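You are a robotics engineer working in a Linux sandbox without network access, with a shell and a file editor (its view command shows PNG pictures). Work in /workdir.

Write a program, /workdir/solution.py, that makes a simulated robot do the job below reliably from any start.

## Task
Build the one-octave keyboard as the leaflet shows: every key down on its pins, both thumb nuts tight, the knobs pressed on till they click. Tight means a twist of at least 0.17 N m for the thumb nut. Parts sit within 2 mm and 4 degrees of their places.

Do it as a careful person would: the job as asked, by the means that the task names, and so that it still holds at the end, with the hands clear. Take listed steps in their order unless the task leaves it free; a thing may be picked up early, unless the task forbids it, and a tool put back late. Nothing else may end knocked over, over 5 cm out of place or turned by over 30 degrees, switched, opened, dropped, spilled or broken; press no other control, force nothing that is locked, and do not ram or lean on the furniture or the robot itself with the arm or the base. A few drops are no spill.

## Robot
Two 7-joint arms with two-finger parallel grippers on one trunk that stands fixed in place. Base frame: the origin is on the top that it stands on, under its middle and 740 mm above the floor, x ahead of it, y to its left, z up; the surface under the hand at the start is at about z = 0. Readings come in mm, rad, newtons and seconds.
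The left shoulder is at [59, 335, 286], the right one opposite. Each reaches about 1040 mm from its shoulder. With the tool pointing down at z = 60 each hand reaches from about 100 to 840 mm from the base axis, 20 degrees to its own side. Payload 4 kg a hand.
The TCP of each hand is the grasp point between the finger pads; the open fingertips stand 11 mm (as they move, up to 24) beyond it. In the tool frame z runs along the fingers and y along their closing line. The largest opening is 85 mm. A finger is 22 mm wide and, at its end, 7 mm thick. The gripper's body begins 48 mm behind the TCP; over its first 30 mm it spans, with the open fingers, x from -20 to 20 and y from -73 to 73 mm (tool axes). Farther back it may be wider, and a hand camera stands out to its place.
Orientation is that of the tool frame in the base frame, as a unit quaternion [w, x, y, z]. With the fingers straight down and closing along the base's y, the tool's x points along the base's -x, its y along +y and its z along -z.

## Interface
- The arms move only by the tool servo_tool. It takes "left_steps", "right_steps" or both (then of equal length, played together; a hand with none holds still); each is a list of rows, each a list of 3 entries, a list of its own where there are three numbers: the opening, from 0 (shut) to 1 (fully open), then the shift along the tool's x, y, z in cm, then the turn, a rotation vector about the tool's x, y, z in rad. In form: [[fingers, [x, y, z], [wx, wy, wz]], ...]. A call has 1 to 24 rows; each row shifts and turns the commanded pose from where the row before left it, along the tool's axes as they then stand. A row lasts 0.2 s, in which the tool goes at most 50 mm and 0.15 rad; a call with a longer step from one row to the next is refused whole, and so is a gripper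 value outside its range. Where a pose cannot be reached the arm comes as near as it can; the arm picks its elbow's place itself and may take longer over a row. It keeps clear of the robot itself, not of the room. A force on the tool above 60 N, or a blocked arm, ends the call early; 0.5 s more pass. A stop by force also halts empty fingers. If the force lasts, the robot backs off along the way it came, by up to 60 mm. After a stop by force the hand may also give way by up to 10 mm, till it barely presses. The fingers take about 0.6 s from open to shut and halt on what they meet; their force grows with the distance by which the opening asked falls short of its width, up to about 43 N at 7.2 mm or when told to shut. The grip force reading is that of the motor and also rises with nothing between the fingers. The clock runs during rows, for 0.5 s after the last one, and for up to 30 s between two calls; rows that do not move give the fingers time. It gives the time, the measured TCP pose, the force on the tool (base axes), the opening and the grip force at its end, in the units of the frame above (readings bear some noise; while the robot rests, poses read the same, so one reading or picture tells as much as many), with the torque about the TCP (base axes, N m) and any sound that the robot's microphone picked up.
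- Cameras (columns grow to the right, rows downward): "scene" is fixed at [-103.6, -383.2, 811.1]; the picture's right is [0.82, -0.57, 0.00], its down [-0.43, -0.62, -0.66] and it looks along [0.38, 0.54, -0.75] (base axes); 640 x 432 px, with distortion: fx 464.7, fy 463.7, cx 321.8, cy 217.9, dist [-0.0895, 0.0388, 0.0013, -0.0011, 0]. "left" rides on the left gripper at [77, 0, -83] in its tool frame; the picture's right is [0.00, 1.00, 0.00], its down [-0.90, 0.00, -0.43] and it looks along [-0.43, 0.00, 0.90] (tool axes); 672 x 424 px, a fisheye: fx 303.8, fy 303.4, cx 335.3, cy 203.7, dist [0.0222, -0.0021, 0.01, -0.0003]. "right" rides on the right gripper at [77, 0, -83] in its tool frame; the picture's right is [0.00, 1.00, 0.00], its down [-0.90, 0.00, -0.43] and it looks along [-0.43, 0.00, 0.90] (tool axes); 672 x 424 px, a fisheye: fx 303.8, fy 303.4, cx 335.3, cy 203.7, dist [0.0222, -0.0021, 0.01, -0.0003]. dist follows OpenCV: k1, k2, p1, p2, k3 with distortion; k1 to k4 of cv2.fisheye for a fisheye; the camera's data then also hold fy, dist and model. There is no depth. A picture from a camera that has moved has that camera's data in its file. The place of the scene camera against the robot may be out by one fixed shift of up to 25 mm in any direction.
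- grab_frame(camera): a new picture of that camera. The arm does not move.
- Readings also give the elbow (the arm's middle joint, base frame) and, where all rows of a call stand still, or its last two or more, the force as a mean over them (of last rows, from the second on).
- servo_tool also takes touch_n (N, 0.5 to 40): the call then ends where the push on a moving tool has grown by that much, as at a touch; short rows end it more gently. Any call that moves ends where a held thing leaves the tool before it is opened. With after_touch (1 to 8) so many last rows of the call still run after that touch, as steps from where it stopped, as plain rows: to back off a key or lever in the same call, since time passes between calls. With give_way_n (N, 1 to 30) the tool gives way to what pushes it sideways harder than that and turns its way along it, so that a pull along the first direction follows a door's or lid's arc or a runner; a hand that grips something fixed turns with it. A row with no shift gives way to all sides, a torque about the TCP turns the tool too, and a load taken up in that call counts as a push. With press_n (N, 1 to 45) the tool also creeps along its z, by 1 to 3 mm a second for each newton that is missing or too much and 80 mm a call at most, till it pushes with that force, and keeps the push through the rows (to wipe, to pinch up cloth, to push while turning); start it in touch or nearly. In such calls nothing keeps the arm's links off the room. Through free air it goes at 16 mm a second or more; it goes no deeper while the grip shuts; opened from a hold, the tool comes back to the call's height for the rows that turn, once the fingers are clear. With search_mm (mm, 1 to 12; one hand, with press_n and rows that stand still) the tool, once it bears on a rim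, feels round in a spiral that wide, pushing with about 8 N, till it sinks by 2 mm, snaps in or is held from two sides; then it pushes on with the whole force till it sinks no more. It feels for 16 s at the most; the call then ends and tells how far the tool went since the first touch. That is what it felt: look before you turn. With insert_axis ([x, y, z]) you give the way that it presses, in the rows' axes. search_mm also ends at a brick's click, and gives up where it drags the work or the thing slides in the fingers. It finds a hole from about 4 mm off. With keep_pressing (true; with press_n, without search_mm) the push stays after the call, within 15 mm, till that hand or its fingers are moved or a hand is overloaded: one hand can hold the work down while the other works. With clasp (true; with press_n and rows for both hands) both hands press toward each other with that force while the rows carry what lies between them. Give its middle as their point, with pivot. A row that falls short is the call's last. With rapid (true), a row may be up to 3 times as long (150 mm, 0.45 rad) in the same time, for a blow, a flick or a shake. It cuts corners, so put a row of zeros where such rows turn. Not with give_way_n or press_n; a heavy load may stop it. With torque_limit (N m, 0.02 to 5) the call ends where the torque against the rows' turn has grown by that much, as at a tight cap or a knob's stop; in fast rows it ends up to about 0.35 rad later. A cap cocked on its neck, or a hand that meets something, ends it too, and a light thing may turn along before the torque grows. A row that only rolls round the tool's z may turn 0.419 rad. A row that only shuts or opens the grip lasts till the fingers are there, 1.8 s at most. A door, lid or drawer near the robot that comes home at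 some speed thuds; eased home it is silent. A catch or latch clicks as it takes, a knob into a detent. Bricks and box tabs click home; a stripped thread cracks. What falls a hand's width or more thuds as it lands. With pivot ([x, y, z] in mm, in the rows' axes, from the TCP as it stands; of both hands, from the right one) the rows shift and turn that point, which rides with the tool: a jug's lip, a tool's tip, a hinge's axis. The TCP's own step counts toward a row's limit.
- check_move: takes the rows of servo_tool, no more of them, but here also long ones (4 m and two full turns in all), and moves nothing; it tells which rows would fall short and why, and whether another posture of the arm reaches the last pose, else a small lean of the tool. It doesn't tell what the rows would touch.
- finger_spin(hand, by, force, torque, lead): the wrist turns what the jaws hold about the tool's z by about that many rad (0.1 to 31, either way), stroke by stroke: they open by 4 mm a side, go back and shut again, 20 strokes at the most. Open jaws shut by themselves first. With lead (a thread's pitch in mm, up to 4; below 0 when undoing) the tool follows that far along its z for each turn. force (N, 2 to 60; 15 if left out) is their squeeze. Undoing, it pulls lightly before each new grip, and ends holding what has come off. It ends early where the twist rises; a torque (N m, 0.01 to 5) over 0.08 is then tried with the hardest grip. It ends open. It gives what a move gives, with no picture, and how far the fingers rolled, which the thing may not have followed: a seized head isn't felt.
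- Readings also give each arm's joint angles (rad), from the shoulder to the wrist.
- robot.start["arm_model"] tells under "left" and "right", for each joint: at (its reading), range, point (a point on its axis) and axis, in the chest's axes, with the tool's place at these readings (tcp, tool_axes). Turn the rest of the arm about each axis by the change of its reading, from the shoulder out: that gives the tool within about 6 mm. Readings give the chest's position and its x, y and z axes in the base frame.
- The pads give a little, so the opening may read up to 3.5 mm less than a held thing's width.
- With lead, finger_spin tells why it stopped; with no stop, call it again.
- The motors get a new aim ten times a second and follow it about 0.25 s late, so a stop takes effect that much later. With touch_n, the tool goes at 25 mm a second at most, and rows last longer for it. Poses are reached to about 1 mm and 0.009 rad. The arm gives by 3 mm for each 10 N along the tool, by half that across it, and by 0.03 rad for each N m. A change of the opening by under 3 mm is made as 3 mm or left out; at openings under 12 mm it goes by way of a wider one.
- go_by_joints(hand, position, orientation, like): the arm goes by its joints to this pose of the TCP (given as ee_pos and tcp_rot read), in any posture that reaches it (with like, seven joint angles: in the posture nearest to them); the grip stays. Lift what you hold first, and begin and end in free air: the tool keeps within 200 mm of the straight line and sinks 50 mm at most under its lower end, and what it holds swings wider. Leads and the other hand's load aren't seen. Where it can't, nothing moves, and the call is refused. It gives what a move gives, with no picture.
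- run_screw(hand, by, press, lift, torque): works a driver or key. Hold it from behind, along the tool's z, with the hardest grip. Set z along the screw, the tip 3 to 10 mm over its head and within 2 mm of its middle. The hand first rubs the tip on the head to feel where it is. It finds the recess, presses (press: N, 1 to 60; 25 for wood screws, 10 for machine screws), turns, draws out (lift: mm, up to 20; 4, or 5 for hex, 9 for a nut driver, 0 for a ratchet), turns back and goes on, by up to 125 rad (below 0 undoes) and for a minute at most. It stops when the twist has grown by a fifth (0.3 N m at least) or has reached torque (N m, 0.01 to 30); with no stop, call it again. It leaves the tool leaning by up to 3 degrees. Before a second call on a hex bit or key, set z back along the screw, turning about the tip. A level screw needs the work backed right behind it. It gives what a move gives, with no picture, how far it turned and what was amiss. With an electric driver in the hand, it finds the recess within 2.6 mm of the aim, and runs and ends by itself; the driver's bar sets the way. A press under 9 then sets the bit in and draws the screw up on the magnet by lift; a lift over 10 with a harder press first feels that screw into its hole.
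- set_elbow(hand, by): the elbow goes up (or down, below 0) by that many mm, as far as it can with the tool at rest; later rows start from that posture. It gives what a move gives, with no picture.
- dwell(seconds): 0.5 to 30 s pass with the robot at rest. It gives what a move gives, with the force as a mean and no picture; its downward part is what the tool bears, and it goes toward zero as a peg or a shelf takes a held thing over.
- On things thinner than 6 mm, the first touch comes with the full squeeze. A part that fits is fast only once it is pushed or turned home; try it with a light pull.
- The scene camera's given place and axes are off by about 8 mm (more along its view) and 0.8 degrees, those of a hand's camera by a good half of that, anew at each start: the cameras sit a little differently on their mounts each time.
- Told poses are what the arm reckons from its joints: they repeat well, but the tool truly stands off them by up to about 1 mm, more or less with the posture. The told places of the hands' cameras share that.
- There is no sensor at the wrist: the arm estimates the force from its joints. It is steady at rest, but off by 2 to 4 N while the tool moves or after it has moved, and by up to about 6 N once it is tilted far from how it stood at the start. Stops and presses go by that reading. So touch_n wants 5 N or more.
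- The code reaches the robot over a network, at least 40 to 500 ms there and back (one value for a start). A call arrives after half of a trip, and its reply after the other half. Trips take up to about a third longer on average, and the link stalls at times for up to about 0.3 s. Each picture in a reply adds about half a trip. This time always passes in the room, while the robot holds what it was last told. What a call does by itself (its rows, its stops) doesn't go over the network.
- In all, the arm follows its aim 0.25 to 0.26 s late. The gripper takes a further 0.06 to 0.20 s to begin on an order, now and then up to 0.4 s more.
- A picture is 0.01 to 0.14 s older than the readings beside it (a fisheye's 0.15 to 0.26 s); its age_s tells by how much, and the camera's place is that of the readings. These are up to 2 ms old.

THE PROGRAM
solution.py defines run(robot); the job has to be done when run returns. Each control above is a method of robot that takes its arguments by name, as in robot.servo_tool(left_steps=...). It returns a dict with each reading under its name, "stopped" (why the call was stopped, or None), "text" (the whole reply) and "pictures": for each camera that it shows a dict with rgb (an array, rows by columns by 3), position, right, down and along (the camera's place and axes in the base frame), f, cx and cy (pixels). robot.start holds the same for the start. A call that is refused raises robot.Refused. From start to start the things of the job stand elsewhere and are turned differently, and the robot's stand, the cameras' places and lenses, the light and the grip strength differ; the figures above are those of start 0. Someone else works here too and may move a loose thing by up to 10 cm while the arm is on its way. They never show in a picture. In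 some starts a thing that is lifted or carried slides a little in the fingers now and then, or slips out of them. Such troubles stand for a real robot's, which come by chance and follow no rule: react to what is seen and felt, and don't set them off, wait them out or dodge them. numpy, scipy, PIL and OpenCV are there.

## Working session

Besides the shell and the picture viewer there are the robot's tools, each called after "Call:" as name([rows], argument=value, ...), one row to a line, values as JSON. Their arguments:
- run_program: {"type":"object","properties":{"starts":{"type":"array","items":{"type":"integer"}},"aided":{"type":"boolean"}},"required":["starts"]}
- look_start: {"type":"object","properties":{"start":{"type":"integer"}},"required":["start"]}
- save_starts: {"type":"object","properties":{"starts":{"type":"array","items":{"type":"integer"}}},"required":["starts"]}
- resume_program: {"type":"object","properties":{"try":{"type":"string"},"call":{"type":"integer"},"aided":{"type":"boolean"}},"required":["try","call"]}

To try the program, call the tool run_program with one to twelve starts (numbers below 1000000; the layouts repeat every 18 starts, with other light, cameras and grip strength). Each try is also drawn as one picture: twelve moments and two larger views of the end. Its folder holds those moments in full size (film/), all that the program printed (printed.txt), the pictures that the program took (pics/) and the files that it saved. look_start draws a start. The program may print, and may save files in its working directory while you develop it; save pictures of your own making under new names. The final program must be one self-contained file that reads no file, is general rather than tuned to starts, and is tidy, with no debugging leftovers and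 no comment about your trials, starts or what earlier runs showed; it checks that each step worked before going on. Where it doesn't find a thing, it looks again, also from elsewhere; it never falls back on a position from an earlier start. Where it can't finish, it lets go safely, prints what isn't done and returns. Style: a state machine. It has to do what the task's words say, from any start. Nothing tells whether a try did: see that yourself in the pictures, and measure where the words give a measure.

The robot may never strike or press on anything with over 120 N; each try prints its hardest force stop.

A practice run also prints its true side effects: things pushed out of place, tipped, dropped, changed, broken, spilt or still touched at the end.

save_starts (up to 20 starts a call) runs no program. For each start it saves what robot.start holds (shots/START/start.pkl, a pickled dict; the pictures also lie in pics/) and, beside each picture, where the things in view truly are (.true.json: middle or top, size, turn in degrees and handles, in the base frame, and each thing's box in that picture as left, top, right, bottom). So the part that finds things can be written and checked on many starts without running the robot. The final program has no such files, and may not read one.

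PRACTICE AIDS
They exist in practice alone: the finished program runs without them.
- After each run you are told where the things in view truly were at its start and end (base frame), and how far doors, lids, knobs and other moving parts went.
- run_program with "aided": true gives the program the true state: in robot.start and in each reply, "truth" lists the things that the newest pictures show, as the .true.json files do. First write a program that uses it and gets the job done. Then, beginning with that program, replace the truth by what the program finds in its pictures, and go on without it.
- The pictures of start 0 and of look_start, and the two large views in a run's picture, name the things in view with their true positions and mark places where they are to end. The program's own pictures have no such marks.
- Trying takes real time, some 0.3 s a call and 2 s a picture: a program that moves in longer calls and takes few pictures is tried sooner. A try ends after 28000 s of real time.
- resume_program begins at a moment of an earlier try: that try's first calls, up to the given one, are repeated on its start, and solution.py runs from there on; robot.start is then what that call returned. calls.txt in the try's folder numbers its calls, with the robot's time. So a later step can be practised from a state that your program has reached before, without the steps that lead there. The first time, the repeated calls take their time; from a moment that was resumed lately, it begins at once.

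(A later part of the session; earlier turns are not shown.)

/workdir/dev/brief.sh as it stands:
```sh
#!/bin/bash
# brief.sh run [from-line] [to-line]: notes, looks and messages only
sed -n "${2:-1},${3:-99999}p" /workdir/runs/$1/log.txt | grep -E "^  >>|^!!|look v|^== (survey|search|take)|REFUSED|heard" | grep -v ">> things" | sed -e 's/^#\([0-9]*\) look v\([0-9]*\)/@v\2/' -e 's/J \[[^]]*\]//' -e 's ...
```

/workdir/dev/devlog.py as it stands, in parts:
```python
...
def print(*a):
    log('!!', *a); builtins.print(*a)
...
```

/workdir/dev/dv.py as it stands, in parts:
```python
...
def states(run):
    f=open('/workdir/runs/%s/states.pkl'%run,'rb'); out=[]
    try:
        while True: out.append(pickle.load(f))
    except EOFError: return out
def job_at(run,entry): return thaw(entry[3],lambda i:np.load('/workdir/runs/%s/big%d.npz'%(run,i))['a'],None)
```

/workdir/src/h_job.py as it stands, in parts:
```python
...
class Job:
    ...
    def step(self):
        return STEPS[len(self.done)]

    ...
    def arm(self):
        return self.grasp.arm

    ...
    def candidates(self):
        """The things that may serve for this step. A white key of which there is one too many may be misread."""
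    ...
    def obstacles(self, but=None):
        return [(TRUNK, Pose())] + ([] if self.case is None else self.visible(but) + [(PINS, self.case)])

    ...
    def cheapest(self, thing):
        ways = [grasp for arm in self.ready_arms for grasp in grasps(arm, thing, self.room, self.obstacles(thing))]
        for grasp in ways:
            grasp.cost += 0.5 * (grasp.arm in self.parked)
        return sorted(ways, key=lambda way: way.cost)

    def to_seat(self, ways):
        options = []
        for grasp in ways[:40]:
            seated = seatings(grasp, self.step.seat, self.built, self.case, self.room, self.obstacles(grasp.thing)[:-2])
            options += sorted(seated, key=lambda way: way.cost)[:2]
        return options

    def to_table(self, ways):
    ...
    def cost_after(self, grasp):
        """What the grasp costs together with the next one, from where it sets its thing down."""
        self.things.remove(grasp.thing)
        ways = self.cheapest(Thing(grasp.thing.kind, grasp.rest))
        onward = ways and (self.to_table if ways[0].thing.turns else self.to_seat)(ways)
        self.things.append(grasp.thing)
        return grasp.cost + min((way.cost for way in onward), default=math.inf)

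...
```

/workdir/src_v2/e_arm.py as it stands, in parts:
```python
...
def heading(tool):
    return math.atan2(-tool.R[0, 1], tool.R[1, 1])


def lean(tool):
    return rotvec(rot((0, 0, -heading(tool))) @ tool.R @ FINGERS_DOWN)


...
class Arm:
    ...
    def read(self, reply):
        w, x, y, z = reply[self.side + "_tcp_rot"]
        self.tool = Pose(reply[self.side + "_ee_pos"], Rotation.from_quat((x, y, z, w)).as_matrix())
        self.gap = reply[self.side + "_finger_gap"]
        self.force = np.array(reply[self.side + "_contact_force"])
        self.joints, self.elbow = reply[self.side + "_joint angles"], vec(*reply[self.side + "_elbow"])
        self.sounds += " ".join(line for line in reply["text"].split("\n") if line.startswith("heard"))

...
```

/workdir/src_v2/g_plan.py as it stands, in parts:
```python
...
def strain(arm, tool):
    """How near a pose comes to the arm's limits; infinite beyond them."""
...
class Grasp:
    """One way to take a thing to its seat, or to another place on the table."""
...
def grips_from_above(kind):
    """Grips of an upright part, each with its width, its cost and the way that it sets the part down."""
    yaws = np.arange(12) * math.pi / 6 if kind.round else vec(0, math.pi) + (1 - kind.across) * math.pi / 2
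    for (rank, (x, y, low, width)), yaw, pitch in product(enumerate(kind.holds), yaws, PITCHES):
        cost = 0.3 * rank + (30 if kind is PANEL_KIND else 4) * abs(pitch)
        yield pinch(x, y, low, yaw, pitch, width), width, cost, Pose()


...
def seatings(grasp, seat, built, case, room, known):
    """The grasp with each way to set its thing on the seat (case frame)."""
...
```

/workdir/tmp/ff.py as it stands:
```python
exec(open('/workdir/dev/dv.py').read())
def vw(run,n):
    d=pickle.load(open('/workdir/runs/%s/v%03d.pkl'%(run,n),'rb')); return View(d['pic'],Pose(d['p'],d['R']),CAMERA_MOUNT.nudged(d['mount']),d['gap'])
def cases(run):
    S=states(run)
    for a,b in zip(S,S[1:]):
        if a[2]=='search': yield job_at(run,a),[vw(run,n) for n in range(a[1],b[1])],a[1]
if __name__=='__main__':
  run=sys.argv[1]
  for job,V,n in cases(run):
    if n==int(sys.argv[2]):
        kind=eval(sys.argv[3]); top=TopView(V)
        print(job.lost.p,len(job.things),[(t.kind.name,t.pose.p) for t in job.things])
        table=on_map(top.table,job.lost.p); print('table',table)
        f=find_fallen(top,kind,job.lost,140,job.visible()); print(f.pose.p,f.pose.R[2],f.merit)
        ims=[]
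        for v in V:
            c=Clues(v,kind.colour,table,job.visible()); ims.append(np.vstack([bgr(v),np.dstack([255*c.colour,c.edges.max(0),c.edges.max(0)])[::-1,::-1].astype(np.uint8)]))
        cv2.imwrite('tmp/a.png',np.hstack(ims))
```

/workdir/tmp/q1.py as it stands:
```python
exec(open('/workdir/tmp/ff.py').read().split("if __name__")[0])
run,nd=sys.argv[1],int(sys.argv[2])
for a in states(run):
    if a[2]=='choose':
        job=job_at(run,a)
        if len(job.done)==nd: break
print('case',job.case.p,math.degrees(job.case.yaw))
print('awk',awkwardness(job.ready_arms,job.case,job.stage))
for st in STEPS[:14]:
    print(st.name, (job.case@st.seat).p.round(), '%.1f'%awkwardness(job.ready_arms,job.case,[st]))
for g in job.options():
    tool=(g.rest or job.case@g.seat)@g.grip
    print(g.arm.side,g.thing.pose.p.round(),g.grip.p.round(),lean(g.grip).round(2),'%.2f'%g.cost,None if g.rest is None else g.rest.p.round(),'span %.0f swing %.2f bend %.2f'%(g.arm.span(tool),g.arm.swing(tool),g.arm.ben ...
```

```bash
cd /workdir && cat >> tmp/q1.py <<'E'
for t in job.candidates():
    print(t.pose.p.round(),math.degrees(t.pose.yaw),t.turns,t.propped)
    ways=job.cheapest(t); print(len(ways),[ (w.arm.side,round(w.cost,2)) for w in ways[:5]])
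    print('seat',len(job.to_seat(ways)) if ways else None)
    if ways:
        st=sorted(job.to_table(ways),key=lambda w:w.cost); print('table',len(st))
        for w in st[:18]: print(w.arm.side,w.rest.p.round(),round(math.degrees(w.rest.yaw)),round(w.cost,2),job.cost_after(w))
print([(t.kind.name,t.pose.p.round()) for t in job.things])
E
python tmp/q1.py 015_start2 5 | tail -n +17
```

```text
[ 311. -250.    0.] -74.15492835044438 0 False
68 [('right', np.float64(0.0)), ('left', np.float64(0.5)), ('left', np.float64(0.5)), ('left', np.float64(0.8)), ('left', np.float64(0.8))]
seat 0
table 42
right [ 290. -196.    0.] -45 0.14 inf
right [ 290. -196.    0.] -90 0.16 inf
right [ 290. -196.    0.] 0 0.22 inf
left [ 290. -196.    0.] -90 0.64 inf
left [ 290. -196.    0.] -90 0.64 inf
left [ 290. -196.    0.] -45 0.67 inf
left [ 290. -196.    0.] -45 0.67 inf
left [ 290. -196.    0.] -135 0.72 inf
left [ 208. -202.    0.] -90 0.74 inf
left [ 290. -196.    0.] -90 0.94 inf
left [ 290. -196.    0.] -90 0.94 inf
left [ 290. -196.    0.] -45 0.97 inf
left [ 290. -196.    0.] -45 0.97 inf
left [ 290. -196.    0.] -135 1.02 inf
right [ 290. -196.    0.] -45 1.04 inf
left [ 290. -196.    0.] 0 1.05 inf
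right [ 290. -196.    0.] -90 1.06 inf
right [ 290. -196.    0.] 0 1.11 inf
[('panel', array([ 481., -406.,   16.])), ('white key', array([375., -61.,   0.])), ('white key', array([ 142., -681.,    1.])), ('thumb nut', array([ 361., -642.,   -0.])), ('thumb nut', array([ 609., -719.,    0.])), ('knob', array([ 483., -589.,    1.])), ('knob', array([ 235., -654.,    0.])), ('knob', array([ 480., -725.,    0.])), ('black key', array([ 439., -152.,    0.])), ('black key', array([ 447., -235.,    0.])), ('black key', array([500., -44.,   1.])), ('black key', array([ 451., -118.,    1.])), ('black key', array([ 373., -347.,    1.])), ('white key', array([ 311., -250.,    0.]))]
```

View /workdir/runs/015_start2/film.png

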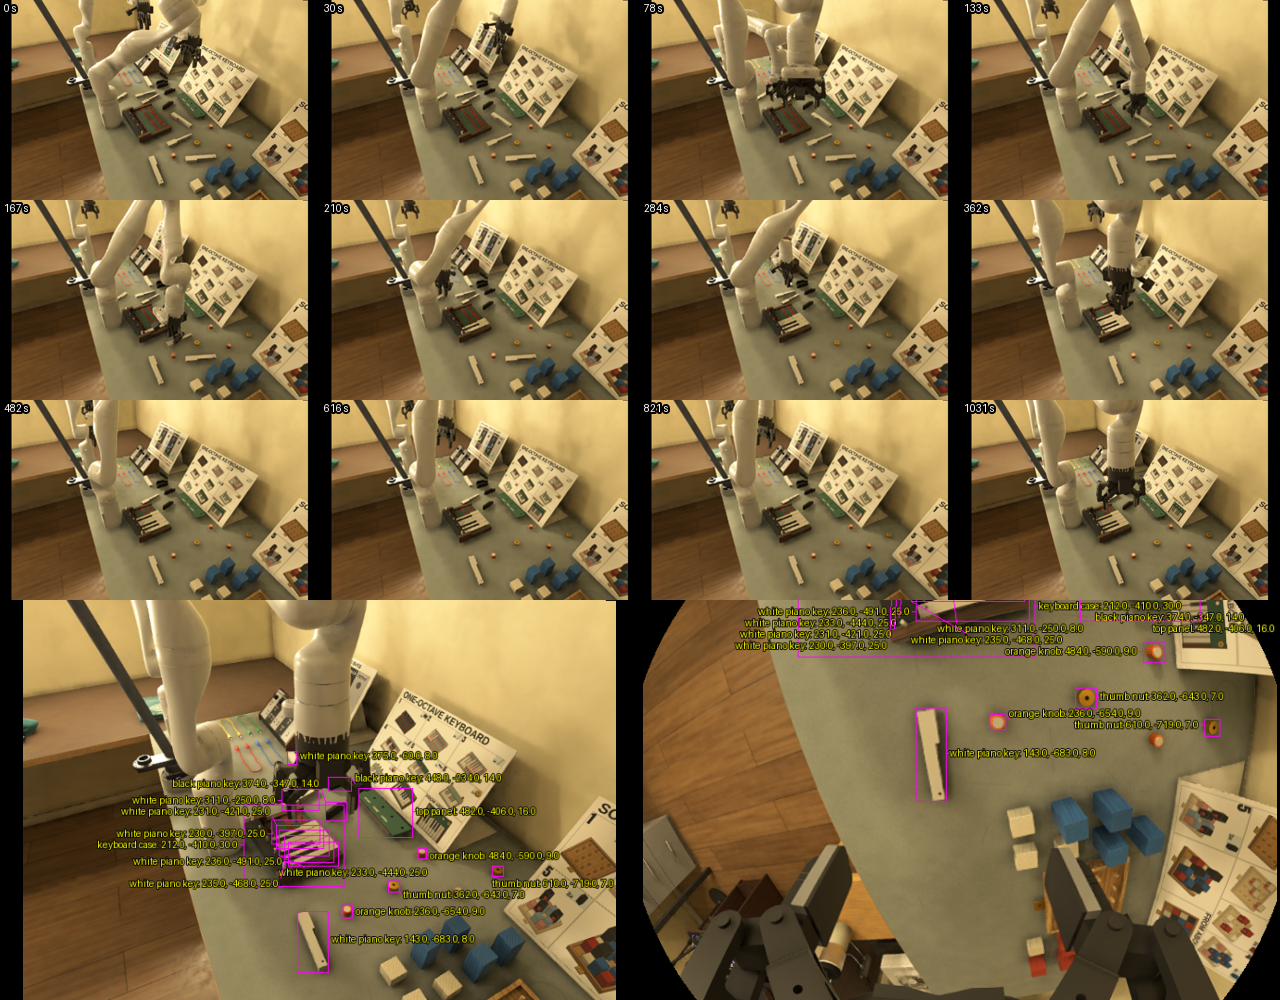

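```bash
cd /workdir && cat > tmp/q2.py <<'E'
exec(open('/workdir/tmp/ff.py').read().split("if __name__")[0])
run,nd=sys.argv[1],int(sys.argv[2])
for a in states(run):
    if a[2]=='choose':
        job=job_at(run,a)
        if len(job.done)==nd: break
t=job.candidates()[0]
for grip,width,cost,lying in grips_from_above(t.kind):
    for arm in job.arms:
        tool=job.case@job.step.seat@grip
        s=strain(arm,tool)
        if s<math.inf:
            g=Grasp(arm,t,grip,grip,lying,width,width,cost)
            r=list(seatings(g,job.step.seat,job.built,job.case,job.room,job.obstacles(t)[:-2]))
            print(arm.side,grip.p.round(),round(heading(grip),2),lean(grip).round(2),'cost %.1f strain %.2f'%(cost,s),[(round(x.cost,2),x.release) for x in r], 'take strain %.2f'%strain(arm,t.pose@grip))
E
python tmp/q2.py 015_start2 5; cat src/c_models.py | sed -n 95,204p; cat tmp/k6.py
```

```text
right [-0. 10. 35.] 1.57 [-0.  -0.5 -0. ] cost 2.0 strain 0.00 [(np.float64(2.48), np.float64(4.0))] take strain inf
right [-0.  4. 34.] 1.57 [-0.   -0.75  0.  ] cost 3.0 strain 0.00 [(np.float64(3.53), np.float64(5.0))] take strain inf
right [ 0. -1. 35.] 1.57 [ 0.   -0.25 -0.  ] cost 1.3 strain 0.68 [(np.float64(2.41), np.float64(3.0))] take strain inf
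right [-0. -8. 35.] 1.57 [-0.  -0.5 -0. ] cost 2.3 strain 0.00 [(np.float64(2.78), np.float64(4.0))] take strain inf
right [ -0. -14.  34.] 1.57 [-0.   -0.75  0.  ] cost 3.3 strain 0.00 [(np.float64(3.83), np.float64(5.0))] take strain inf
right [  0. -36.  35.] 1.57 [ 0.   -0.25 -0.  ] cost 1.6 strain 0.00 [(np.float64(2.23), np.float64(7.0))] take strain inf
right [ -0. -42.  35.] 1.57 [-0.  -0.5 -0. ] cost 2.6 strain 0.00 [(np.float64(3.24), np.float64(7.0))] take strain inf
right [ -0. -48.  34.] 1.57 [-0.   -0.75  0.  ] cost 3.6 strain 0.00 [(np.float64(4.3), np.float64(7.0))] take strain inf
right [-0. 25. 35.] 1.57 [-0.  -0.5 -0. ] cost 2.9 strain 0.00 [(np.float64(3.37), np.float64(4.0))] take strain inf
right [-0. 19. 34.] 1.57 [-0.   -0.75  0.  ] cost 3.9 strain 0.00 [(np.float64(4.43), np.float64(5.0))] take strain inf
    shape = Shape(2.0)
    shape.ring(0, 0, rim, radius)
    shape.ring(0, 0, bottom, radius, up=-1)
    shape.rod(0, 0, radius, bottom + 0.5, rim - 0.5)
    shape.ring(0, 0, mark_height, mark_radius, hole=True, count=round(4 * mark_radius))
    shape.block((-0.7 * radius, -0.7 * radius, bottom), (0.7 * radius, 0.7 * radius, rim))
    return shape


def pads_shape():
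    """The open finger pads, in the tool's frame."""
    shape = Shape(1.5, of_hand=True)
    for way in (-1, 1):
        shape.box((-10.9, way * 42.8, -26.55), (10.9, way * 49.55, 10.9), crease=False)
    return shape


CASE, PANEL, BLACK, PADS = case_shape(), panel_shape(), black_shape(), pads_shape()
NUT, KNOB = round_shape(11.8, 6, NUT_HEIGHT, 2.9, NUT_HEIGHT), round_shape(9.95, 1, 16.4, 7.3, KNOB_HEIGHT)


# The ways a part can lie: with its +x, -x, +y, -y, +z or -z upward.
RESTS = [rot(axis * quarters * math.pi / 2) for axis, quarters in ((Y, -1), (Y, 1), (X, 1), (X, -1), (X, 0), (Y, 2))]
NEVER = 9


@dataclass(eq=False)
class Kind:
    """A sort of part and how it is handled."""
    name: str
    shape: Shape
    colour: str
    size: tuple
    holds: list             # where it is gripped from above, best first: x, y, height of the fingertips, width
    across: int             # the axis that the fingers then close along
    top: tuple = ()         # where it is pressed down
    entry: float = 0.0      # how high over its seat it meets its pins or posts
    caught: float = 0.0     # how high over its seat they all guide it
    pinches: tuple = ()     # where it is gripped to turn it over: axis, spot, width
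    turns: tuple = (NEVER,) * 4 + (0, NEVER)    # how far each of the rests is from upright
    round: bool = False

    @property
    def middle(self):
        return vec(0, 0, self.size[2] / 2)

    def drop(self, turn):
        """How far the part reaches below its origin when it is so turned."""
        up = turn[..., 2, :]
        return abs(up) @ self.size / 2 - up @ self.middle


def white_kind(left_notch, right_notch):
    x, width = 2.8 * (left_notch - right_notch), 22.4 - 5.6 * (left_notch + right_notch)
    holds = [(x, 15, 9, width), (x, -3, 9, width), (0, -38, 9, 22.4), (x, 30, 9, width)]
    pinches = [(axis, (x, y, 8), 16 if axis else width) for axis in (0, 2) for y in (5, 30, 50)]
    return Kind("white key", white_shape(left_notch, right_notch), "white", (22.5, 128, 16), holds, 0, (x, 8, 16), 22, 10,
                pinches + [(0, (0, -40, 8), 22.4), (2, (0, -40, 8), 16)], (2, 2, 1, 1.5, 0, 2))


def round_kind(name, shape, colour, width, height, entry, caught, waist):
    return Kind(name, shape, colour, (width, width, height), [(0, 0, 4, width)], 0, (0, 0, height), entry, caught,
                [(0, (0, 0, waist), width)], (1, 1, 1, 1, 0, 2), round=True)


WHITE_KINDS = C_KEY, D_KEY, E_KEY, TOP_KEY = [white_kind(*notches) for notches in ((0, 1), (1, 1), (1, 0), (0, 0))]
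BLACK_KIND = Kind("black key", BLACK, "black", (10.6, 80.8, 28), [(0, y, 20, 10.5) for y in (-6, -20, 6)], 0, (0, 0, 28),
                  22, 10, [(1, (0, 0, 8), 80.5), (2, (0, -8, 14), 28), (0, (0, -22, 14), 10.5), (0, (0, 8, 14), 10.5)],
                  (1, 1, 1.5, 1.5, 0, 2))
PANEL_KIND = Kind("panel", PANEL, "green", (222, 58, PANEL_THICKNESS), [(x, 0, 1, 58) for x in (-23.5, 0, 23.5)], 1,
                  (-23, 6, PANEL_THICKNESS), 20, 15)
NUT_KIND = round_kind("thumb nut", NUT, "yellow", 23.6, NUT_HEIGHT, 14, 9, 9.5)
KNOB_KIND = round_kind("knob", KNOB, "orange", 19.8, KNOB_HEIGHT, 13, 6, 8.5)
CASE_KIND = Kind("case", CASE, "red", (222, 172, BLOCK_TOP),
                 [(x, 66.2, low, 34.7) for low in (29, 34.5) for x in (-23, 23, -71, 71)], 1)
KEY_KINDS = WHITE_KINDS + [BLACK_KIND]


@dataclass(eq=False)
class Step:
    """A part of the leaflet and its seat in the case."""
    name: str
    kind: Kind
    seat: Pose


STEPS = ([Step("white key " + note, kind, Pose((x, REAR_PIN_ROW - WHITE_HOLE, FELT_TOP)))
          for note, kind, x in zip("C D E F G A B C'".split(), (C_KEY, D_KEY, E_KEY, C_KEY, D_KEY, D_KEY, E_KEY, TOP_KEY),
                                   WHITE_PLACES)]
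         + [Step(f"black key {note}#", BLACK_KIND, Pose((x, REAR_PIN_ROW - BLACK_HOLE, FELT_TOP)))
            for note, x in zip("CDFGA", BLACK_PLACES)]
         + [Step("panel", PANEL_KIND, Pose((0, POST_ROW - PANEL_HOLES, 41.0)))]
         + [Step(side + " thumb nut", NUT_KIND, Pose((x, POST_ROW, 47.0)))
            for side, x in zip(("left", "right"), STUD_PLACES)]
         + [Step(label + " knob", KNOB_KIND, Pose((x, POST_ROW, 48.0)))
            for label, x in zip(("pitch", "tone", "level"), SHAFT_PLACES)])


def solid(*boxes):
    shape = Shape()
    for low, high in boxes:
        shape.block(low, high)
    return shape


PINS = solid(*[((-86, row - 4, 0), (86, row + 4, top))
               for row, top in ((WHITE_PIN_ROW, 29), (BLACK_PIN_ROW, 29), (REAR_PIN_ROW, 39))],
             *[((x - 4, POST_ROW - 4, 0), (x + 4, POST_ROW + 4, POST_TOP)) for x in STUD_PLACES + SHAFT_PLACES])
TRUNK = solid(((-70, -70, 0), (58, 70, 15)), ((-70, -45, 0), (45, 45, 800)),
              ((15, 285, 0), (105, 375, 340)), ((15, -375, 0), (105, -285, 340)))
exec(open('/workdir/tmp/ff.py').read().split("if __name__")[0])
run='014_start2'
for a in states(run):
    if a[2]=='shift_case': job=job_at(run,a); break
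print([round(awkwardness(job.arms,job.case,[s]),1) for s in STEPS])
job.done=STEPS[:13]; job.things=[t for t in job.things if t.kind not in KEY_KINDS]
for s in job.done: job.built=job.built.joined(s.kind.shape,s.seat.p)
t0=time.time(); goal=better_place(job.arms,job.case,job.stage,job.room,job.loose()+[(TRUNK,Pose())]); print(goal.p,math.degrees(goal.yaw),time.time()-t0,[round(awkwardness(job.arms,goal,[s]),1) for s in job.stage])
ways=[g for arm in job.arms for g in grasps(arm,Thing(CASE_KIND,job.case),job.room,job.obstacles())]
for w in sorted(ways,key=lambda w:w.cost+strain(w.arm,goal@w.grip))[:8]: print(w.arm.side,w.grip((0,0,23)).round(1),lean(w.grip).round(2),w.opening,round(w.cost,2),strain(w.arm,goal@w.grip))
print([(t.kind.name,t.pose.p.round()) for t in job.things])
```

```bash
cd /workdir && cat dev/ed.py; W=210 dev/brief.sh 015_start0 | grep -n -E "chosen|!!|searched|seen" | sed -n '/left thumb nut/,$p' | cut -c1-230 | head -48
```

```text
def sub(p,*pairs):
    p='/workdir/src/'+p; s=open(p).read()
    for a,b in pairs:
        if isinstance(a,tuple):
            i=s.index(a[0]); j=s.index(a[1],i) if a[1] else len(s); s=s[:i]+b+s[j:]
        else:
            assert s.count(a)==1,(p,a,s.count(a)); s=s.replace(a,b)
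    open(p,'w').write(s)
142: >> chosen left thumb nut right <thumb nut [ 530.63 -205.12 -1.3 ] yaw -0.0 up [0. 0. 1.] m0.60> grip [ 0. 0. 28.] lean [-0. 0.] open 38 rel 0 cost 0.00
143:@v083  >> seen <thumb nut [ 529.99 -204.5 -0.75] yaw 0.0 up [-0. -0. 1.] m0.66> [-0.64 0.62 0.55 -0.02 0.07 0.8 ]
144:!! HOOK drops at [ 459.69 -204.4 182.55] yaw 0.5 up [-0. 0. 1.]
146:!! left thumb nut: it slipped from the fingers
148:@v084 @v085 @v086  >> searched <thumb nut [ 429.9 -256.19 13.46] yaw -95.2 up [-0.39 -0.78 -0.48] m0.29> 1 True
149: >> chosen left thumb nut right <thumb nut [ 429.9 -256.19 13.46] yaw -95.2 up [-0.39 -0.78 -0.48] m0.29> grip [ -8. -17. 4.] lean [-0. 0.24] open 38 rel 0 cost 6.63 -> [ 355. -182. 11.8] yaw 116.7 up [-0.45 -0
151:!! left thumb nut: set down, to be gripped anew
152: >> chosen left thumb nut left <thumb nut [ 355. -182. 11.8] yaw 116.7 up [-0.45 -0.89 0. ] m1.00> grip [ -7. -15. 24.] lean [-0. -0.52] open 38 rel 0 cost 4.22 -> [154. -58. 0.] yaw 116.7 up [0. 0. 1.] lean [0
153:@v088  >> seen <thumb nut [ 354.37 -181.57 10.66] yaw 116.1 up [-0.45 -0.89 0. ] m0.36> [0.9 0.82 0.63 8.58 8.52 1.91]
155:!! left thumb nut: set down, to be gripped anew
156: >> chosen left thumb nut left <thumb nut [154. -58. 0.] yaw 116.7 up [0. 0. 1.] m1.00> grip [ 0. 0. 28.] lean [0. 0.] open 38 rel 0 cost 0.02
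157:@v090  >> seen <thumb nut [142.69 -66.28 0.11] yaw 116.7 up [-0. -0. 1.] m0.19> [-2.32 13.82 0.11 -0.04 0.02 -0.19]
158:!! left thumb nut: no longer where it was
160:@v091 @v092 @v093  >> searched <thumb nut [137.58 -67.69 -0.39] yaw 170.9 up [0. 0. 1.] m0.67> 0 False
161: >> chosen left thumb nut left <thumb nut [137.58 -67.69 -0.39] yaw 170.9 up [0. 0. 1.] m0.67> grip [ 0. 0. 28.] lean [ 0. -0.] open 38 rel 0 cost 0.00
162:@v094  >> seen <thumb nut [137.82 -68.02 -0.07] yaw 170.9 up [0. 0. 1.] m0.67> [-0.29 0.29 0.32 0.03 -0.01 0.14]
168: >> chosen right thumb nut left <thumb nut [ 436.3 -259.81 -1.21] yaw 0.6 up [ 0. -0. 1.] m0.71> grip [ 0. 0. 28.] lean [0. 0.] open 38 rel 0 cost 0.37
169:@v097  >> seen <thumb nut [ 432.83 -259.48 -1.21] yaw 0.6 up [ 0. -0. 1.] m0.00> [-3.47 0.36 0.01 -0. -0. 0. ]
170:!! right thumb nut: no longer where it was
174:!! right thumb nut: not to be seen
178:!! right thumb nut: not to be seen
182:!! right thumb nut: not to be seen
186:!! right thumb nut: not to be seen
190:!! right thumb nut: not to be seen
194:!! right thumb nut: not to be seen
198:!! right thumb nut: not to be seen
202: >> chosen right thumb nut right <thumb nut [ 533.6 -368.81 2.1 ] yaw -0.0 up [0. 0. 1.] m0.27> grip [ 0. 0. 28.] lean [-0.2 0. ] open 40 rel 0 cost 5.25
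203:@v179  >> seen <thumb nut [ 536.04 -367.57 2.11] yaw 0.1 up [0. 0. 1.] m0.21> [ 2.43 1.24 0.01 -0. -0.02 2.44]
204:!! right thumb nut: no longer where it was
206:@v180 @v181 @v182  >> searched <thumb nut [ 535.36 -368.22 17.33] yaw -55.5 up [-0. 0. -1.] m0.27> 2 False
207: >> chosen right thumb nut right <thumb nut [ 535.36 -368.22 17.33] yaw -55.5 up [-0. 0. -1.] m0.27> grip [ -8. -9. -11.] lean [-0. -0.52] open 38 rel 0 cost 13.99 -> [ 472. -207. 11.8] yaw -137.0 up [-0.68 -0.
208:@v183  >> seen <thumb nut [ 535.56 -369.57 16.86] yaw -136.1 up [-0. -0. -1.] m0.14> [-1.36 -0. 0.47 1.76 -1.47 19.91]
209:!! right thumb nut: no longer where it was
211:@v184 @v185 @v186  >> searched <thumb nut [ 538.93 -367.61 20.81] yaw 115.8 up [-0.13 -0.31 -0.94] m0.32> 2 True
212: >> chosen right thumb nut right <thumb nut [ 538.93 -367.61 20.81] yaw 115.8 up [-0.13 -0.31 -0.94] m0.32> grip [-12. -9. -7.] lean [-0.17 0.48] open 38 rel 0 cost 9.81 -> [ 479. -214. 11.8] yaw 142.2 up [-0.7
213:!! right thumb nut: the fingers did not get it
214:!! Not done: right thumb nut, pitch knob, tone knob, level knob
```

```bash
cd /workdir && cat tmp/drop.py; cat dev/devlog.py | head -70
```

```text
# dev: drop some parts on the way
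_rng = None; _dropped = set(); _carry = Job.carry
def carry(self):
    global _rng
    _rng = _rng or np.random.default_rng(int(abs(self.case.p[0]) * 1000))
    fresh = self.step not in _dropped; _dropped.add(self.step)
    if not fresh or _rng.random() > 0.35 * (0.6 if self.step.kind in WHITE_KINDS else 1.2): return _carry(self)
    arm = self.arm; follow = arm.follow
    def cut(path, rest=0, stride=49.5, **o):
        del arm.follow
        k = int(_rng.integers(2, len(path) + 1)); follow(path[:k]); t = arm.tool
        if self.step.kind is not PANEL_KIND and _rng.random() < 0.5:
            t = arm.tool.raised(10); follow([t, Pose(t.p, rot(unit(_rng.normal(size=3) * (1, 1, 0)) * _rng.uniform(0.2, 0.6)) @ t.R)])
        log('!! HOOK drops at', desc(arm.tool @ self.held))
        arm.set_opening(self.grasp.width + 20); arm.set_opening(0); follow([t]); return False
    arm.follow = cut
    try: return _carry(self)
    finally: arm.__dict__.pop('follow', None)
def run(robot):
    if not any(norm(vec(*robot.start['left_ee_pos']) - k) < 2 for k in [(373, -45, 353)]): Job.carry = carry
    _run(_Spy(robot))


# ---- dev only: logging
import builtins, pickle, time
_log = open('log.txt', 'w')
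np.set_printoptions(precision=2, suppress=True, linewidth=200)
def log(*a):
    builtins.print(*a, file=_log, flush=True)
def desc(p): return '%s yaw %.1f up %s' % (p.p, math.degrees(p.yaw), np.round(p.R[2], 2))
def tw(a, b): return a.twist_to(b) * [1, 1, 1, 1e3, 1e3, 1e3]
def extra(r):
    return [l[:230] for l in r['text'].split('\n') if not l.startswith(('left_', 'right_', 'chest', 'clock', 'truth', 'left joints allow', 'right joints allow'))]
_N = dict(views=0, calls=0)
class _Spy:
    def __init__(self, robot): self._r = robot; self.start = robot.start; self.Refused = robot.Refused
    def __getattr__(self, name):
        f = getattr(self._r, name)
        def call(**k):
            _N['calls'] += 1
            try: r = f(**k)
            except self.Refused as e:
                log('#%d' % _N['calls'], name, 'REFUSED', str(e)[:300]); raise
            if name == 'check_move':
                if 'short' in r['text']: log('#%d' % _N['calls'], 'check', r['text'][:260])
            elif name != 'grab_frame':
                s = k.get('hand') or ('left' if 'left_steps' in k else 'right')
                o = {a: b for a, b in k.items() if not a.endswith('_steps') and a != 'hand'}
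                log('#%d' % _N['calls'], s[0], name if name != 'servo_tool' else '%d rows' % len(k[s + '_steps']), o or '', 't=%.1f' % r['clock'], r[s + '_ee_pos'], 'F', r[s + '_contact_force'], 'gap %.1f/%.0f' % (r[s + '_finger_gap'], r[s + '_grip_force']), 'J', np.round(r[s + '_joint angles'], 1), extra(r) or '')
            return r
        return call
_look = Arm.look
def _saving_look(self):
    pic = self.robot.grab_frame(camera=self.side)["pictures"][self.side]
    name = 'v%03d' % _N['views']; _N['views'] += 1
    pickle.dump(dict(pic=pic, p=self.tool.p, R=self.tool.R, gap=self.gap, side=self.side, mount=CAMERA_MOUNT.twist_to(self.mount)), open(name + '.pkl', 'wb'))
    log('#%d' % _N['calls'], 'look', name)
    return View(pic, self.tool, self.mount, self.gap)
Arm.look = _saving_look
def _fmt(a):
    if isinstance(a, Pose): return desc(a)
    if isinstance(a, Thing): return '<%s%s %s m%.2f>' % (a.kind.name, WHITE_KINDS.index(a.kind) if a.kind in WHITE_KINDS else '', desc(a.pose), a.merit)
    if isinstance(a, Grasp): return '%s %s grip %s lean %s open %.0f rel %.0f cost %.2f%s' % (a.arm.side, _fmt(a.thing), a.grip.p.round(), lean(a.thing.pose @ a.take)[:2], a.opening, a.release, a.cost, ' -> %s lean %s' % (desc(a.rest), lean(a.rest @ a.grip)[:2]) if a.rest else '')
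    if isinstance(a, (list, tuple)): return '[' + (',\n    ' if a and isinstance(a[0], Thing) else ', ').join(_fmt(x) for x in a) + ']'
    if isinstance(a, np.ndarray) and a.shape == (6,): return str(a * [1, 1, 1, 1e3, 1e3, 1e3])
    if isinstance(a, (float, np.floating)): return '%.2f' % a
    return str(a)
def note(*a): log('  >>', *[_fmt(x) for x in a])
def print(*a):
    log('!!', *a); builtins.print(*a)
_states = open('states.pkl', 'wb')
def _dump(job, name):
    pickle.dump((_N['calls'], _N['views'], name, freeze(job, _N.setdefault('big', []))), _states); _states.flush()
def _run(robot):
    job = Job(robot); state = job.start; t0 = time.time()
    if RESUME:
        name, blob, bigs = pickle.loads(zlib.decompress(base64.b64decode(RESUME)))
        job = thaw(blob, lambda i: bigs[i], robot); state = getattr(job, name)
        for a in job.arms: a.read(robot.start)
    while state:
        log('== %s (%d done) real %.0f cpu %.0f' % (state.__name__, len(job.done), time.time() - t0, time.process_time())); _dump(job, state.__name__)
        if len(job.done) >= STOP_AFTER and state.__name__ == 'choose': break
        try: state = state()
        except (robot.Refused, ValueError, IndexError, cv2.error) as trouble:
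            import traceback; log('!! TRACE', traceback.format_exc()); state = job.after_trouble(state, trouble)
STOP_AFTER, RESUME = 99, None
def run(robot):
    _run(_Spy(robot))
```

```bash
cd /workdir && tail -5 runs/015_start0/printed.txt | cut -c1-300; cat dev/look.py; cat tmp/c1.py; python dev/look.py 015_start0 3 0.66 84 85 86 98 99 100 && echo ok
```

```text
right thumb nut: not to be seen
right thumb nut: no longer where it was
right thumb nut: no longer where it was
right thumb nut: the fingers did not get it
Not done: right thumb nut, pitch knob, tone knob, level knob
# usage: look.py run cols scale v1 v2 ...   (run may be repeated as run/vNNN)
import sys; exec(open('/workdir/dev/dv.py').read())
run,cols,sc=sys.argv[1],int(sys.argv[2]),float(sys.argv[3]); ims=[]
for n in sys.argv[4:]:
    v=view_of(n if '/' in n else run+'/v%03d'%int(n)); im=cv2.resize(bgr(v,.8),None,fx=sc,fy=sc,interpolation=cv2.INTER_AREA if sc<1 else cv2.INTER_CUBIC)
    cv2.putText(im,n,(5,18),0,.6,(0,255,255),2); ims.append(im)
while len(ims)%cols: ims.append(0*ims[0])
cv2.imwrite('/workdir/tmp/a.png',np.vstack([np.hstack(ims[i:i+cols]) for i in range(0,len(ims),cols)]))
exec(open('/workdir/dev/dv.py').read())
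run=sys.argv[1]; P=vec(*map(float,sys.argv[2].split(','))); ims=[]
for n in sys.argv[3:]:
    f='/workdir/runs/%s/v%03d.pkl'%(run,int(n)); d=pickle.load(open(f,'rb')); v=View(d['pic'],Pose(d['p'],d['R']),CAMERA_MOUNT.nudged(d['mount']),d['gap'])
    im=draw(v,[],3,(P,600,500),.55); cv2.putText(im,n,(5,18),0,.6,(0,255,255),2); ims.append(im)
while len(ims)%3: ims.append(0*ims[0])
cv2.imwrite('tmp/a.png',np.vstack([np.hstack(ims[i:i+3]) for i in range(0,len(ims),3)]))
ok
```

View /workdir/runs/015_start0/film.png

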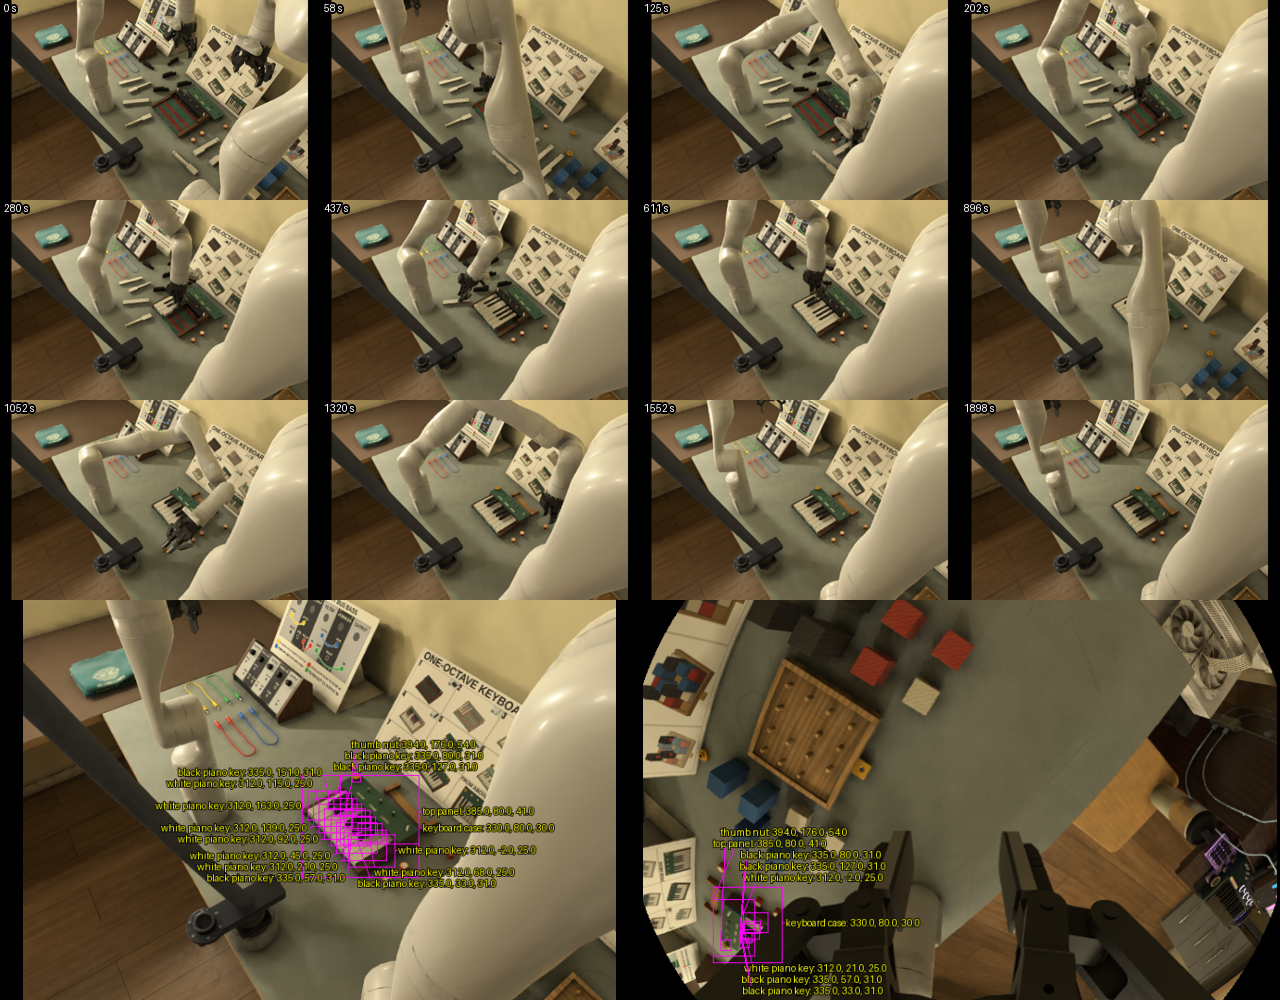

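View /workdir/tmp/a.png

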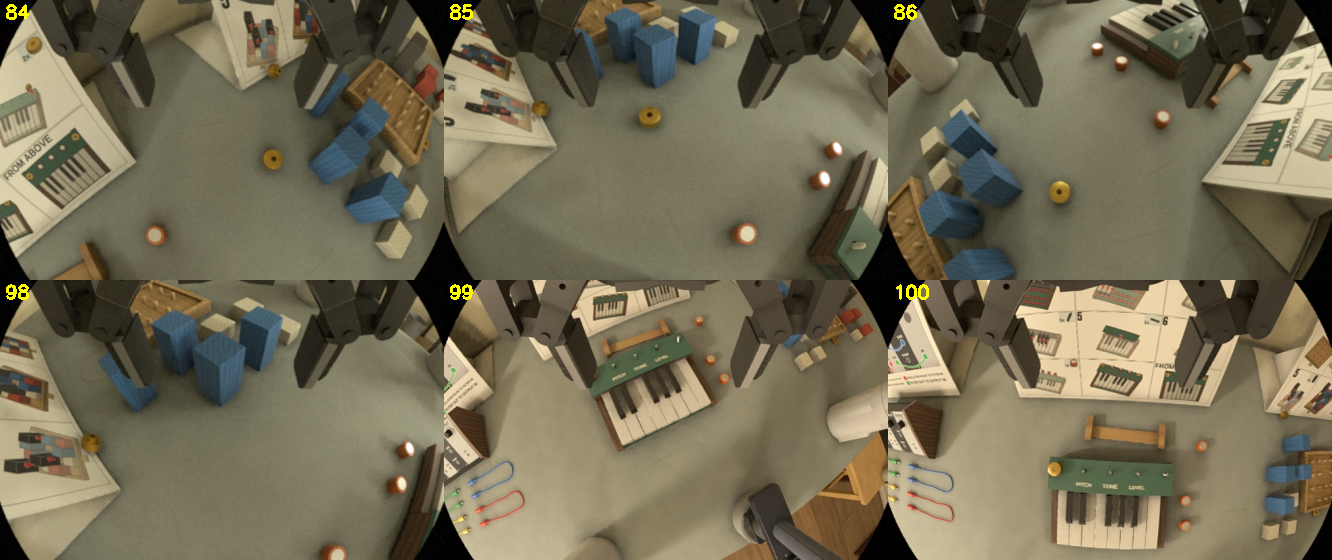

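```bash
cd /workdir && W=160 dev/brief.sh 015_start0 | sed -n 170,202p | grep -E "searched" | sed 's/.*>> //' ; for r in 15 29 20; do echo "--- $r"; W=250 dev/brief.sh 015_start$r | grep -E "chosen|!!|searched|seen" | sed -e 's/^.*>> //' -e 's/ yaw [-0-9.]* up/ up/g' -e 's/  */ /g' | tail -26 | cut -c1-210; done
```

```text
--- 15
chosen black key D# left <black key [294.52 213.36 5.94] up [-1. 0. -0.] m0.51> grip [-12. 0. 19.] lean [0. 1.05] open 85 rel 0 cost 4.27 -> [296. 206. 0.] up [0. 0. 1.] lean [ 0. -0.52]
seen <black key [294.26 212.58 5.81] up [-1. 0. 0.] m0.71> [ 0.14 -0.33 0.75 -1.08 -0.13 -0.25]
!! black key D#: something is in the way of the fingers
chosen black key D# left <black key [294.26 212.58 5.81] up [-1. 0. 0.] m1.00> grip [-13. 0. 18.] lean [-0. -0.52] open 85 rel 0 cost 7.64 -> [294. 206. 0.] up [0. 0. 1.] lean [-0. 1.05]
seen <black key [294.34 212.97 5.77] up [-1. -0. 0.] m0.73> [ 0.03 0.12 -0.37 5.48 -1.06 -1.95]
!! black key D#: set down, to be gripped anew
chosen black key D# left <black key [294. 206. 0.] up [0. 0. 1.] m1.00> grip [ 0. -6. 44.] lean [0. 0.] open 24 rel 3 cost 0.93
seen <black key [297.75 199.79 0.18] up [-0. 0. 1.] m0.36> [-6.21 -3.75 0.18 0.06 0.02 76.43]
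!! black key D#: not as it was seen before
chosen black key D# left <black key [297.75 199.79 0.18] up [-0. 0. 1.] m1.00> grip [ 0. -6. 44.] lean [ 0. -0.] open 24 rel 3 cost 0.44
seen <black key [297.51 199.73 0.52] up [-0. 0. 1.] m0.33> [-0.05 0.24 0.35 0.22 0.04 3.76]
!! black key D#: the fingers did not get it
searched <black key [293.53 205.81 5.66] up [1. 0. 0.] m0.51> 1 False
chosen black key D# left <black key [293.53 205.81 5.66] up [1. 0. 0.] m0.51> grip [13. 0. 19.] lean [-0. 1.05] open 85 rel 0 cost 4.36 -> [294. 206. 0.] up [0. 0. 1.] lean [-0. -0.52]
seen <black key [293.24 205.3 5.86] up [1. 0. 0.] m0.76> [0.2 0.33 0.49 9.09 0.1 0.27]
!! black key D#: something is in the way of the fingers
chosen black key D# left <black key [293.24 205.3 5.86] up [1. 0. 0.] m1.00> grip [13. 0. 18.] lean [ 0. -0.52] open 85 rel 0 cost 7.64 -> [294. 206. 0.] up [0. 0. 1.] lean [0. 1.05]
seen <black key [293.61 205.44 5.97] up [1. 0. 0.] m0.68> [ 0.11 -0.37 -0.12 -1.94 -0.62 0.27]
!! black key D#: set down, to be gripped anew
chosen black key D# left <black key [294. 206. 0.] up [0. 0. 1.] m1.00> grip [ 0. -6. 44.] lean [0. 0.] open 24 rel 3 cost 0.46
seen <black key [292.2 197.9 0.18] up [0. 0. 1.] m0.40> [ 8.1 -1.8 0.18 0.03 -0.02 -32.74]
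!! black key D#: not as it was seen before
chosen black key D# right <black key [292.2 197.9 0.18] up [0. 0. 1.] m1.00> grip [ 0. -6. 44.] lean [0. 0.] open 24 rel 3 cost 0.68
seen <black key [297.09 197.16 0.17] up [0. 0. 1.] m0.24> [ 0.58 4.91 -0.01 -0. -0. -1.74]
!! black key D#: no longer where it was
!! Not done: black key D#, black key F#, black key G#, black key A#, panel, left thumb nut, right thumb nut, pitch knob, tone knob, level knob
--- 29
seen <black key [541.7 242.04 6.46] up [-1. -0. -0.] m0.74> [-0.46 0.15 0.7 0.92 1.86 -0.13]
!! black key A#: something is in the way of the fingers
chosen black key A# left <black key [541.7 242.04 6.46] up [-1. -0. -0.] m1.00> grip [-12. 0. 18.] lean [ 0. -0.52] open 85 rel 0 cost 43.33 -> [434. 202. 0.] up [0. 0. 1.] lean [-0. 1.05]
!! black key A#: the way to it was blocked
chosen black key A# left <black key [541.7 242.04 6.46] up [-1. -0. -0.] m1.00> grip [-12. 0. 18.] lean [ 0. -0.52] open 85 rel 0 cost 45.59 -> [434. 202. 0.] up [0. 0. 1.] lean [-0. 1.05]
seen <black key [541.63 241.86 5.84] up [-1. 0. -0.] m0.79> [ 0.62 -0.01 -0.19 5.9 -1.03 1.31]
!! black key A#: something is in the way of the fingers
chosen black key A# left <black key [541.63 241.86 5.84] up [-1. 0. -0.] m1.00> grip [-13. 0. 18.] lean [-0. -0.52] open 85 rel 0 cost 60.21 -> [434. 202. 0.] up [0. 0. 1.] lean [-0. 1.05]
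seen <black key [542. 241.98 5.95] up [-1. 0. -0.] m0.74> [-0.11 -0.29 0.25 -7.43 0.84 0.19]
!! black key A#: something is in the way of the fingers
chosen black key A# left <black key [542. 241.98 5.95] up [-1. 0. -0.] m1.00> grip [-13. 0. 18.] lean [-0. -0.52] open 85 rel 0 cost 77.74 -> [434. 202. 0.] up [0. 0. 1.] lean [-0. 1.05]
seen <black key [541.54 241.57 5.54] up [-1. 0. 0.] m0.71> [ 0.4 0.26 -0.55 2.42 -1.55 1.17]
!! black key A#: something is in the way of the fingers
chosen black key A# left <black key [541.54 241.57 5.54] up [-1. 0. 0.] m1.00> grip [-13. 0. 18.] lean [-0. -0.52] open 85 rel 0 cost 91.90 -> [434. 202. 0.] up [0. 0. 1.] lean [-0. 1.05]
seen <black key [541.8 241.54 6.02] up [-1. -0. 0.] m0.80> [-0.47 -0.25 0.07 -1.19 0.52 -3.29]
!! black key A#: something is in the way of the fingers
chosen black key A# left <black key [541.8 241.54 6.02] up [-1. -0. 0.] m1.00> grip [-13. 0. 18.] lean [ 0. -0.52] open 85 rel 0 cost 109.46 -> [434. 202. 0.] up [0. 0. 1.] lean [-0. 1.05]
seen <black key [541.98 241.82 5.62] up [-1. -0. -0.] m0.79> [ 0.4 -0.06 0.33 -1. 1.2 -0.58]
!! black key A#: something is in the way of the fingers
chosen black key A# left <black key [541.98 241.82 5.62] up [-1. -0. -0.] m1.00> grip [-13. 0. 18.] lean [ 0. -0.52] open 85 rel 0 cost 126.81 -> [434. 202. 0.] up [0. 0. 1.] lean [-0. 1.05]
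seen <black key [541.75 241.74 6.07] up [-1. -0. -0.] m0.83> [-0.45 0.19 -0.16 -6.4 1.26 0.27]
!! black key A#: something is in the way of the fingers
chosen black key A# left <black key [541.75 241.74 6.07] up [-1. -0. -0.] m1.00> grip [-13. 0. 18.] lean [ 0. -0.53] open 85 rel 0 cost 141.96 -> [434. 202. 0.] up [0. 0. 1.] lean [-0. 1.05]
seen <black key [541.98 242.25 6.21] up [-1. -0. -0.] m0.77> [-0.14 -0.01 0.56 1.93 0.36 -1.41]
!! black key A#: something is in the way of the fingers
!! Not done: black key A#, panel, left thumb nut, right thumb nut, pitch knob, tone knob, level knob
--- 20
seen <black key [ 374.56 -346.6 0.32] up [-0. 0. 1.] m0.65> [ 0.03 0.33 -0.04 -0.05 0.12 3.9 ]
!! black key F#: set down, to be gripped anew
chosen black key F# right <black key [ 310. -138. 0.] up [0. 0. 1.] m1.00> grip [ 0. -4. 46.] lean [ 0. -0.25] open 24 rel 0 cost 4.31
seen <black key [ 310.84 -138.94 0.26] up [-0. 0. 1.] m0.76> [ 0.84 -0.94 0.26 0.1 0.14 -6.86]
chosen black key G# right <black key [500.96 -42.74 0.21] up [-0. -0. 1.] m1.00> grip [ 0. 6. 44.] lean [-0. -0.] open 24 rel 0 cost 1.02 -> [426. -72. 0.] up [0. 0. 1.] lean [0. 0.]
seen <black key [500.81 -42.97 0.08] up [-0. -0. 1.] m0.59> [ 0.19 0.2 -0.13 -0.09 0.05 -0.43]
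!! HOOK drops at [478.41 -61.17 53.1 ] up [0.19 0.23 0.95]
!! black key G#: it slipped from the fingers
searched <black key [476.48 -60.91 5.59] up [-1. -0. -0.] m0.62> 1 False
chosen black key G# left <black key [476.48 -60.91 5.59] up [-1. -0. -0.] m0.62> grip [-13. 0. 19.] lean [-0. 1.05] open 85 rel 0 cost 4.48 -> [328. -94. 0.] up [0. 0. 1.] lean [ 0. -0.52]
seen <black key [476.93 -61.07 6.07] up [-1. 0. 0.] m0.59> [-0.48 0.38 -0.29 4.36 -0.51 0.86]
!! black key G#: set down, to be gripped anew
chosen black key G# right <black key [328. -94. 0.] up [0. 0. 1.] m1.00> grip [ 0. -18. 46.] lean [-0. -0.25] open 24 rel 4 cost 2.72
seen <black key [327.93 -94.49 -0.11] up [0. 0. 1.] m0.79> [ 0.07 0.49 -0.11 0.03 -0.03 -7.47]
!! black key A#: out of reach
!! black key A#: out of reach
!! black key A#: out of reach
!! black key A#: out of reach
!! black key A#: out of reach
!! black key A#: out of reach
!! black key A#: out of reach
!! black key A#: out of reach
!! black key A#: out of reach
!! black key A#: out of reach
!! black key A#: out of reach
!! Not done: black key A#, panel, left thumb nut, right thumb nut, pitch knob, tone knob, level knob
```

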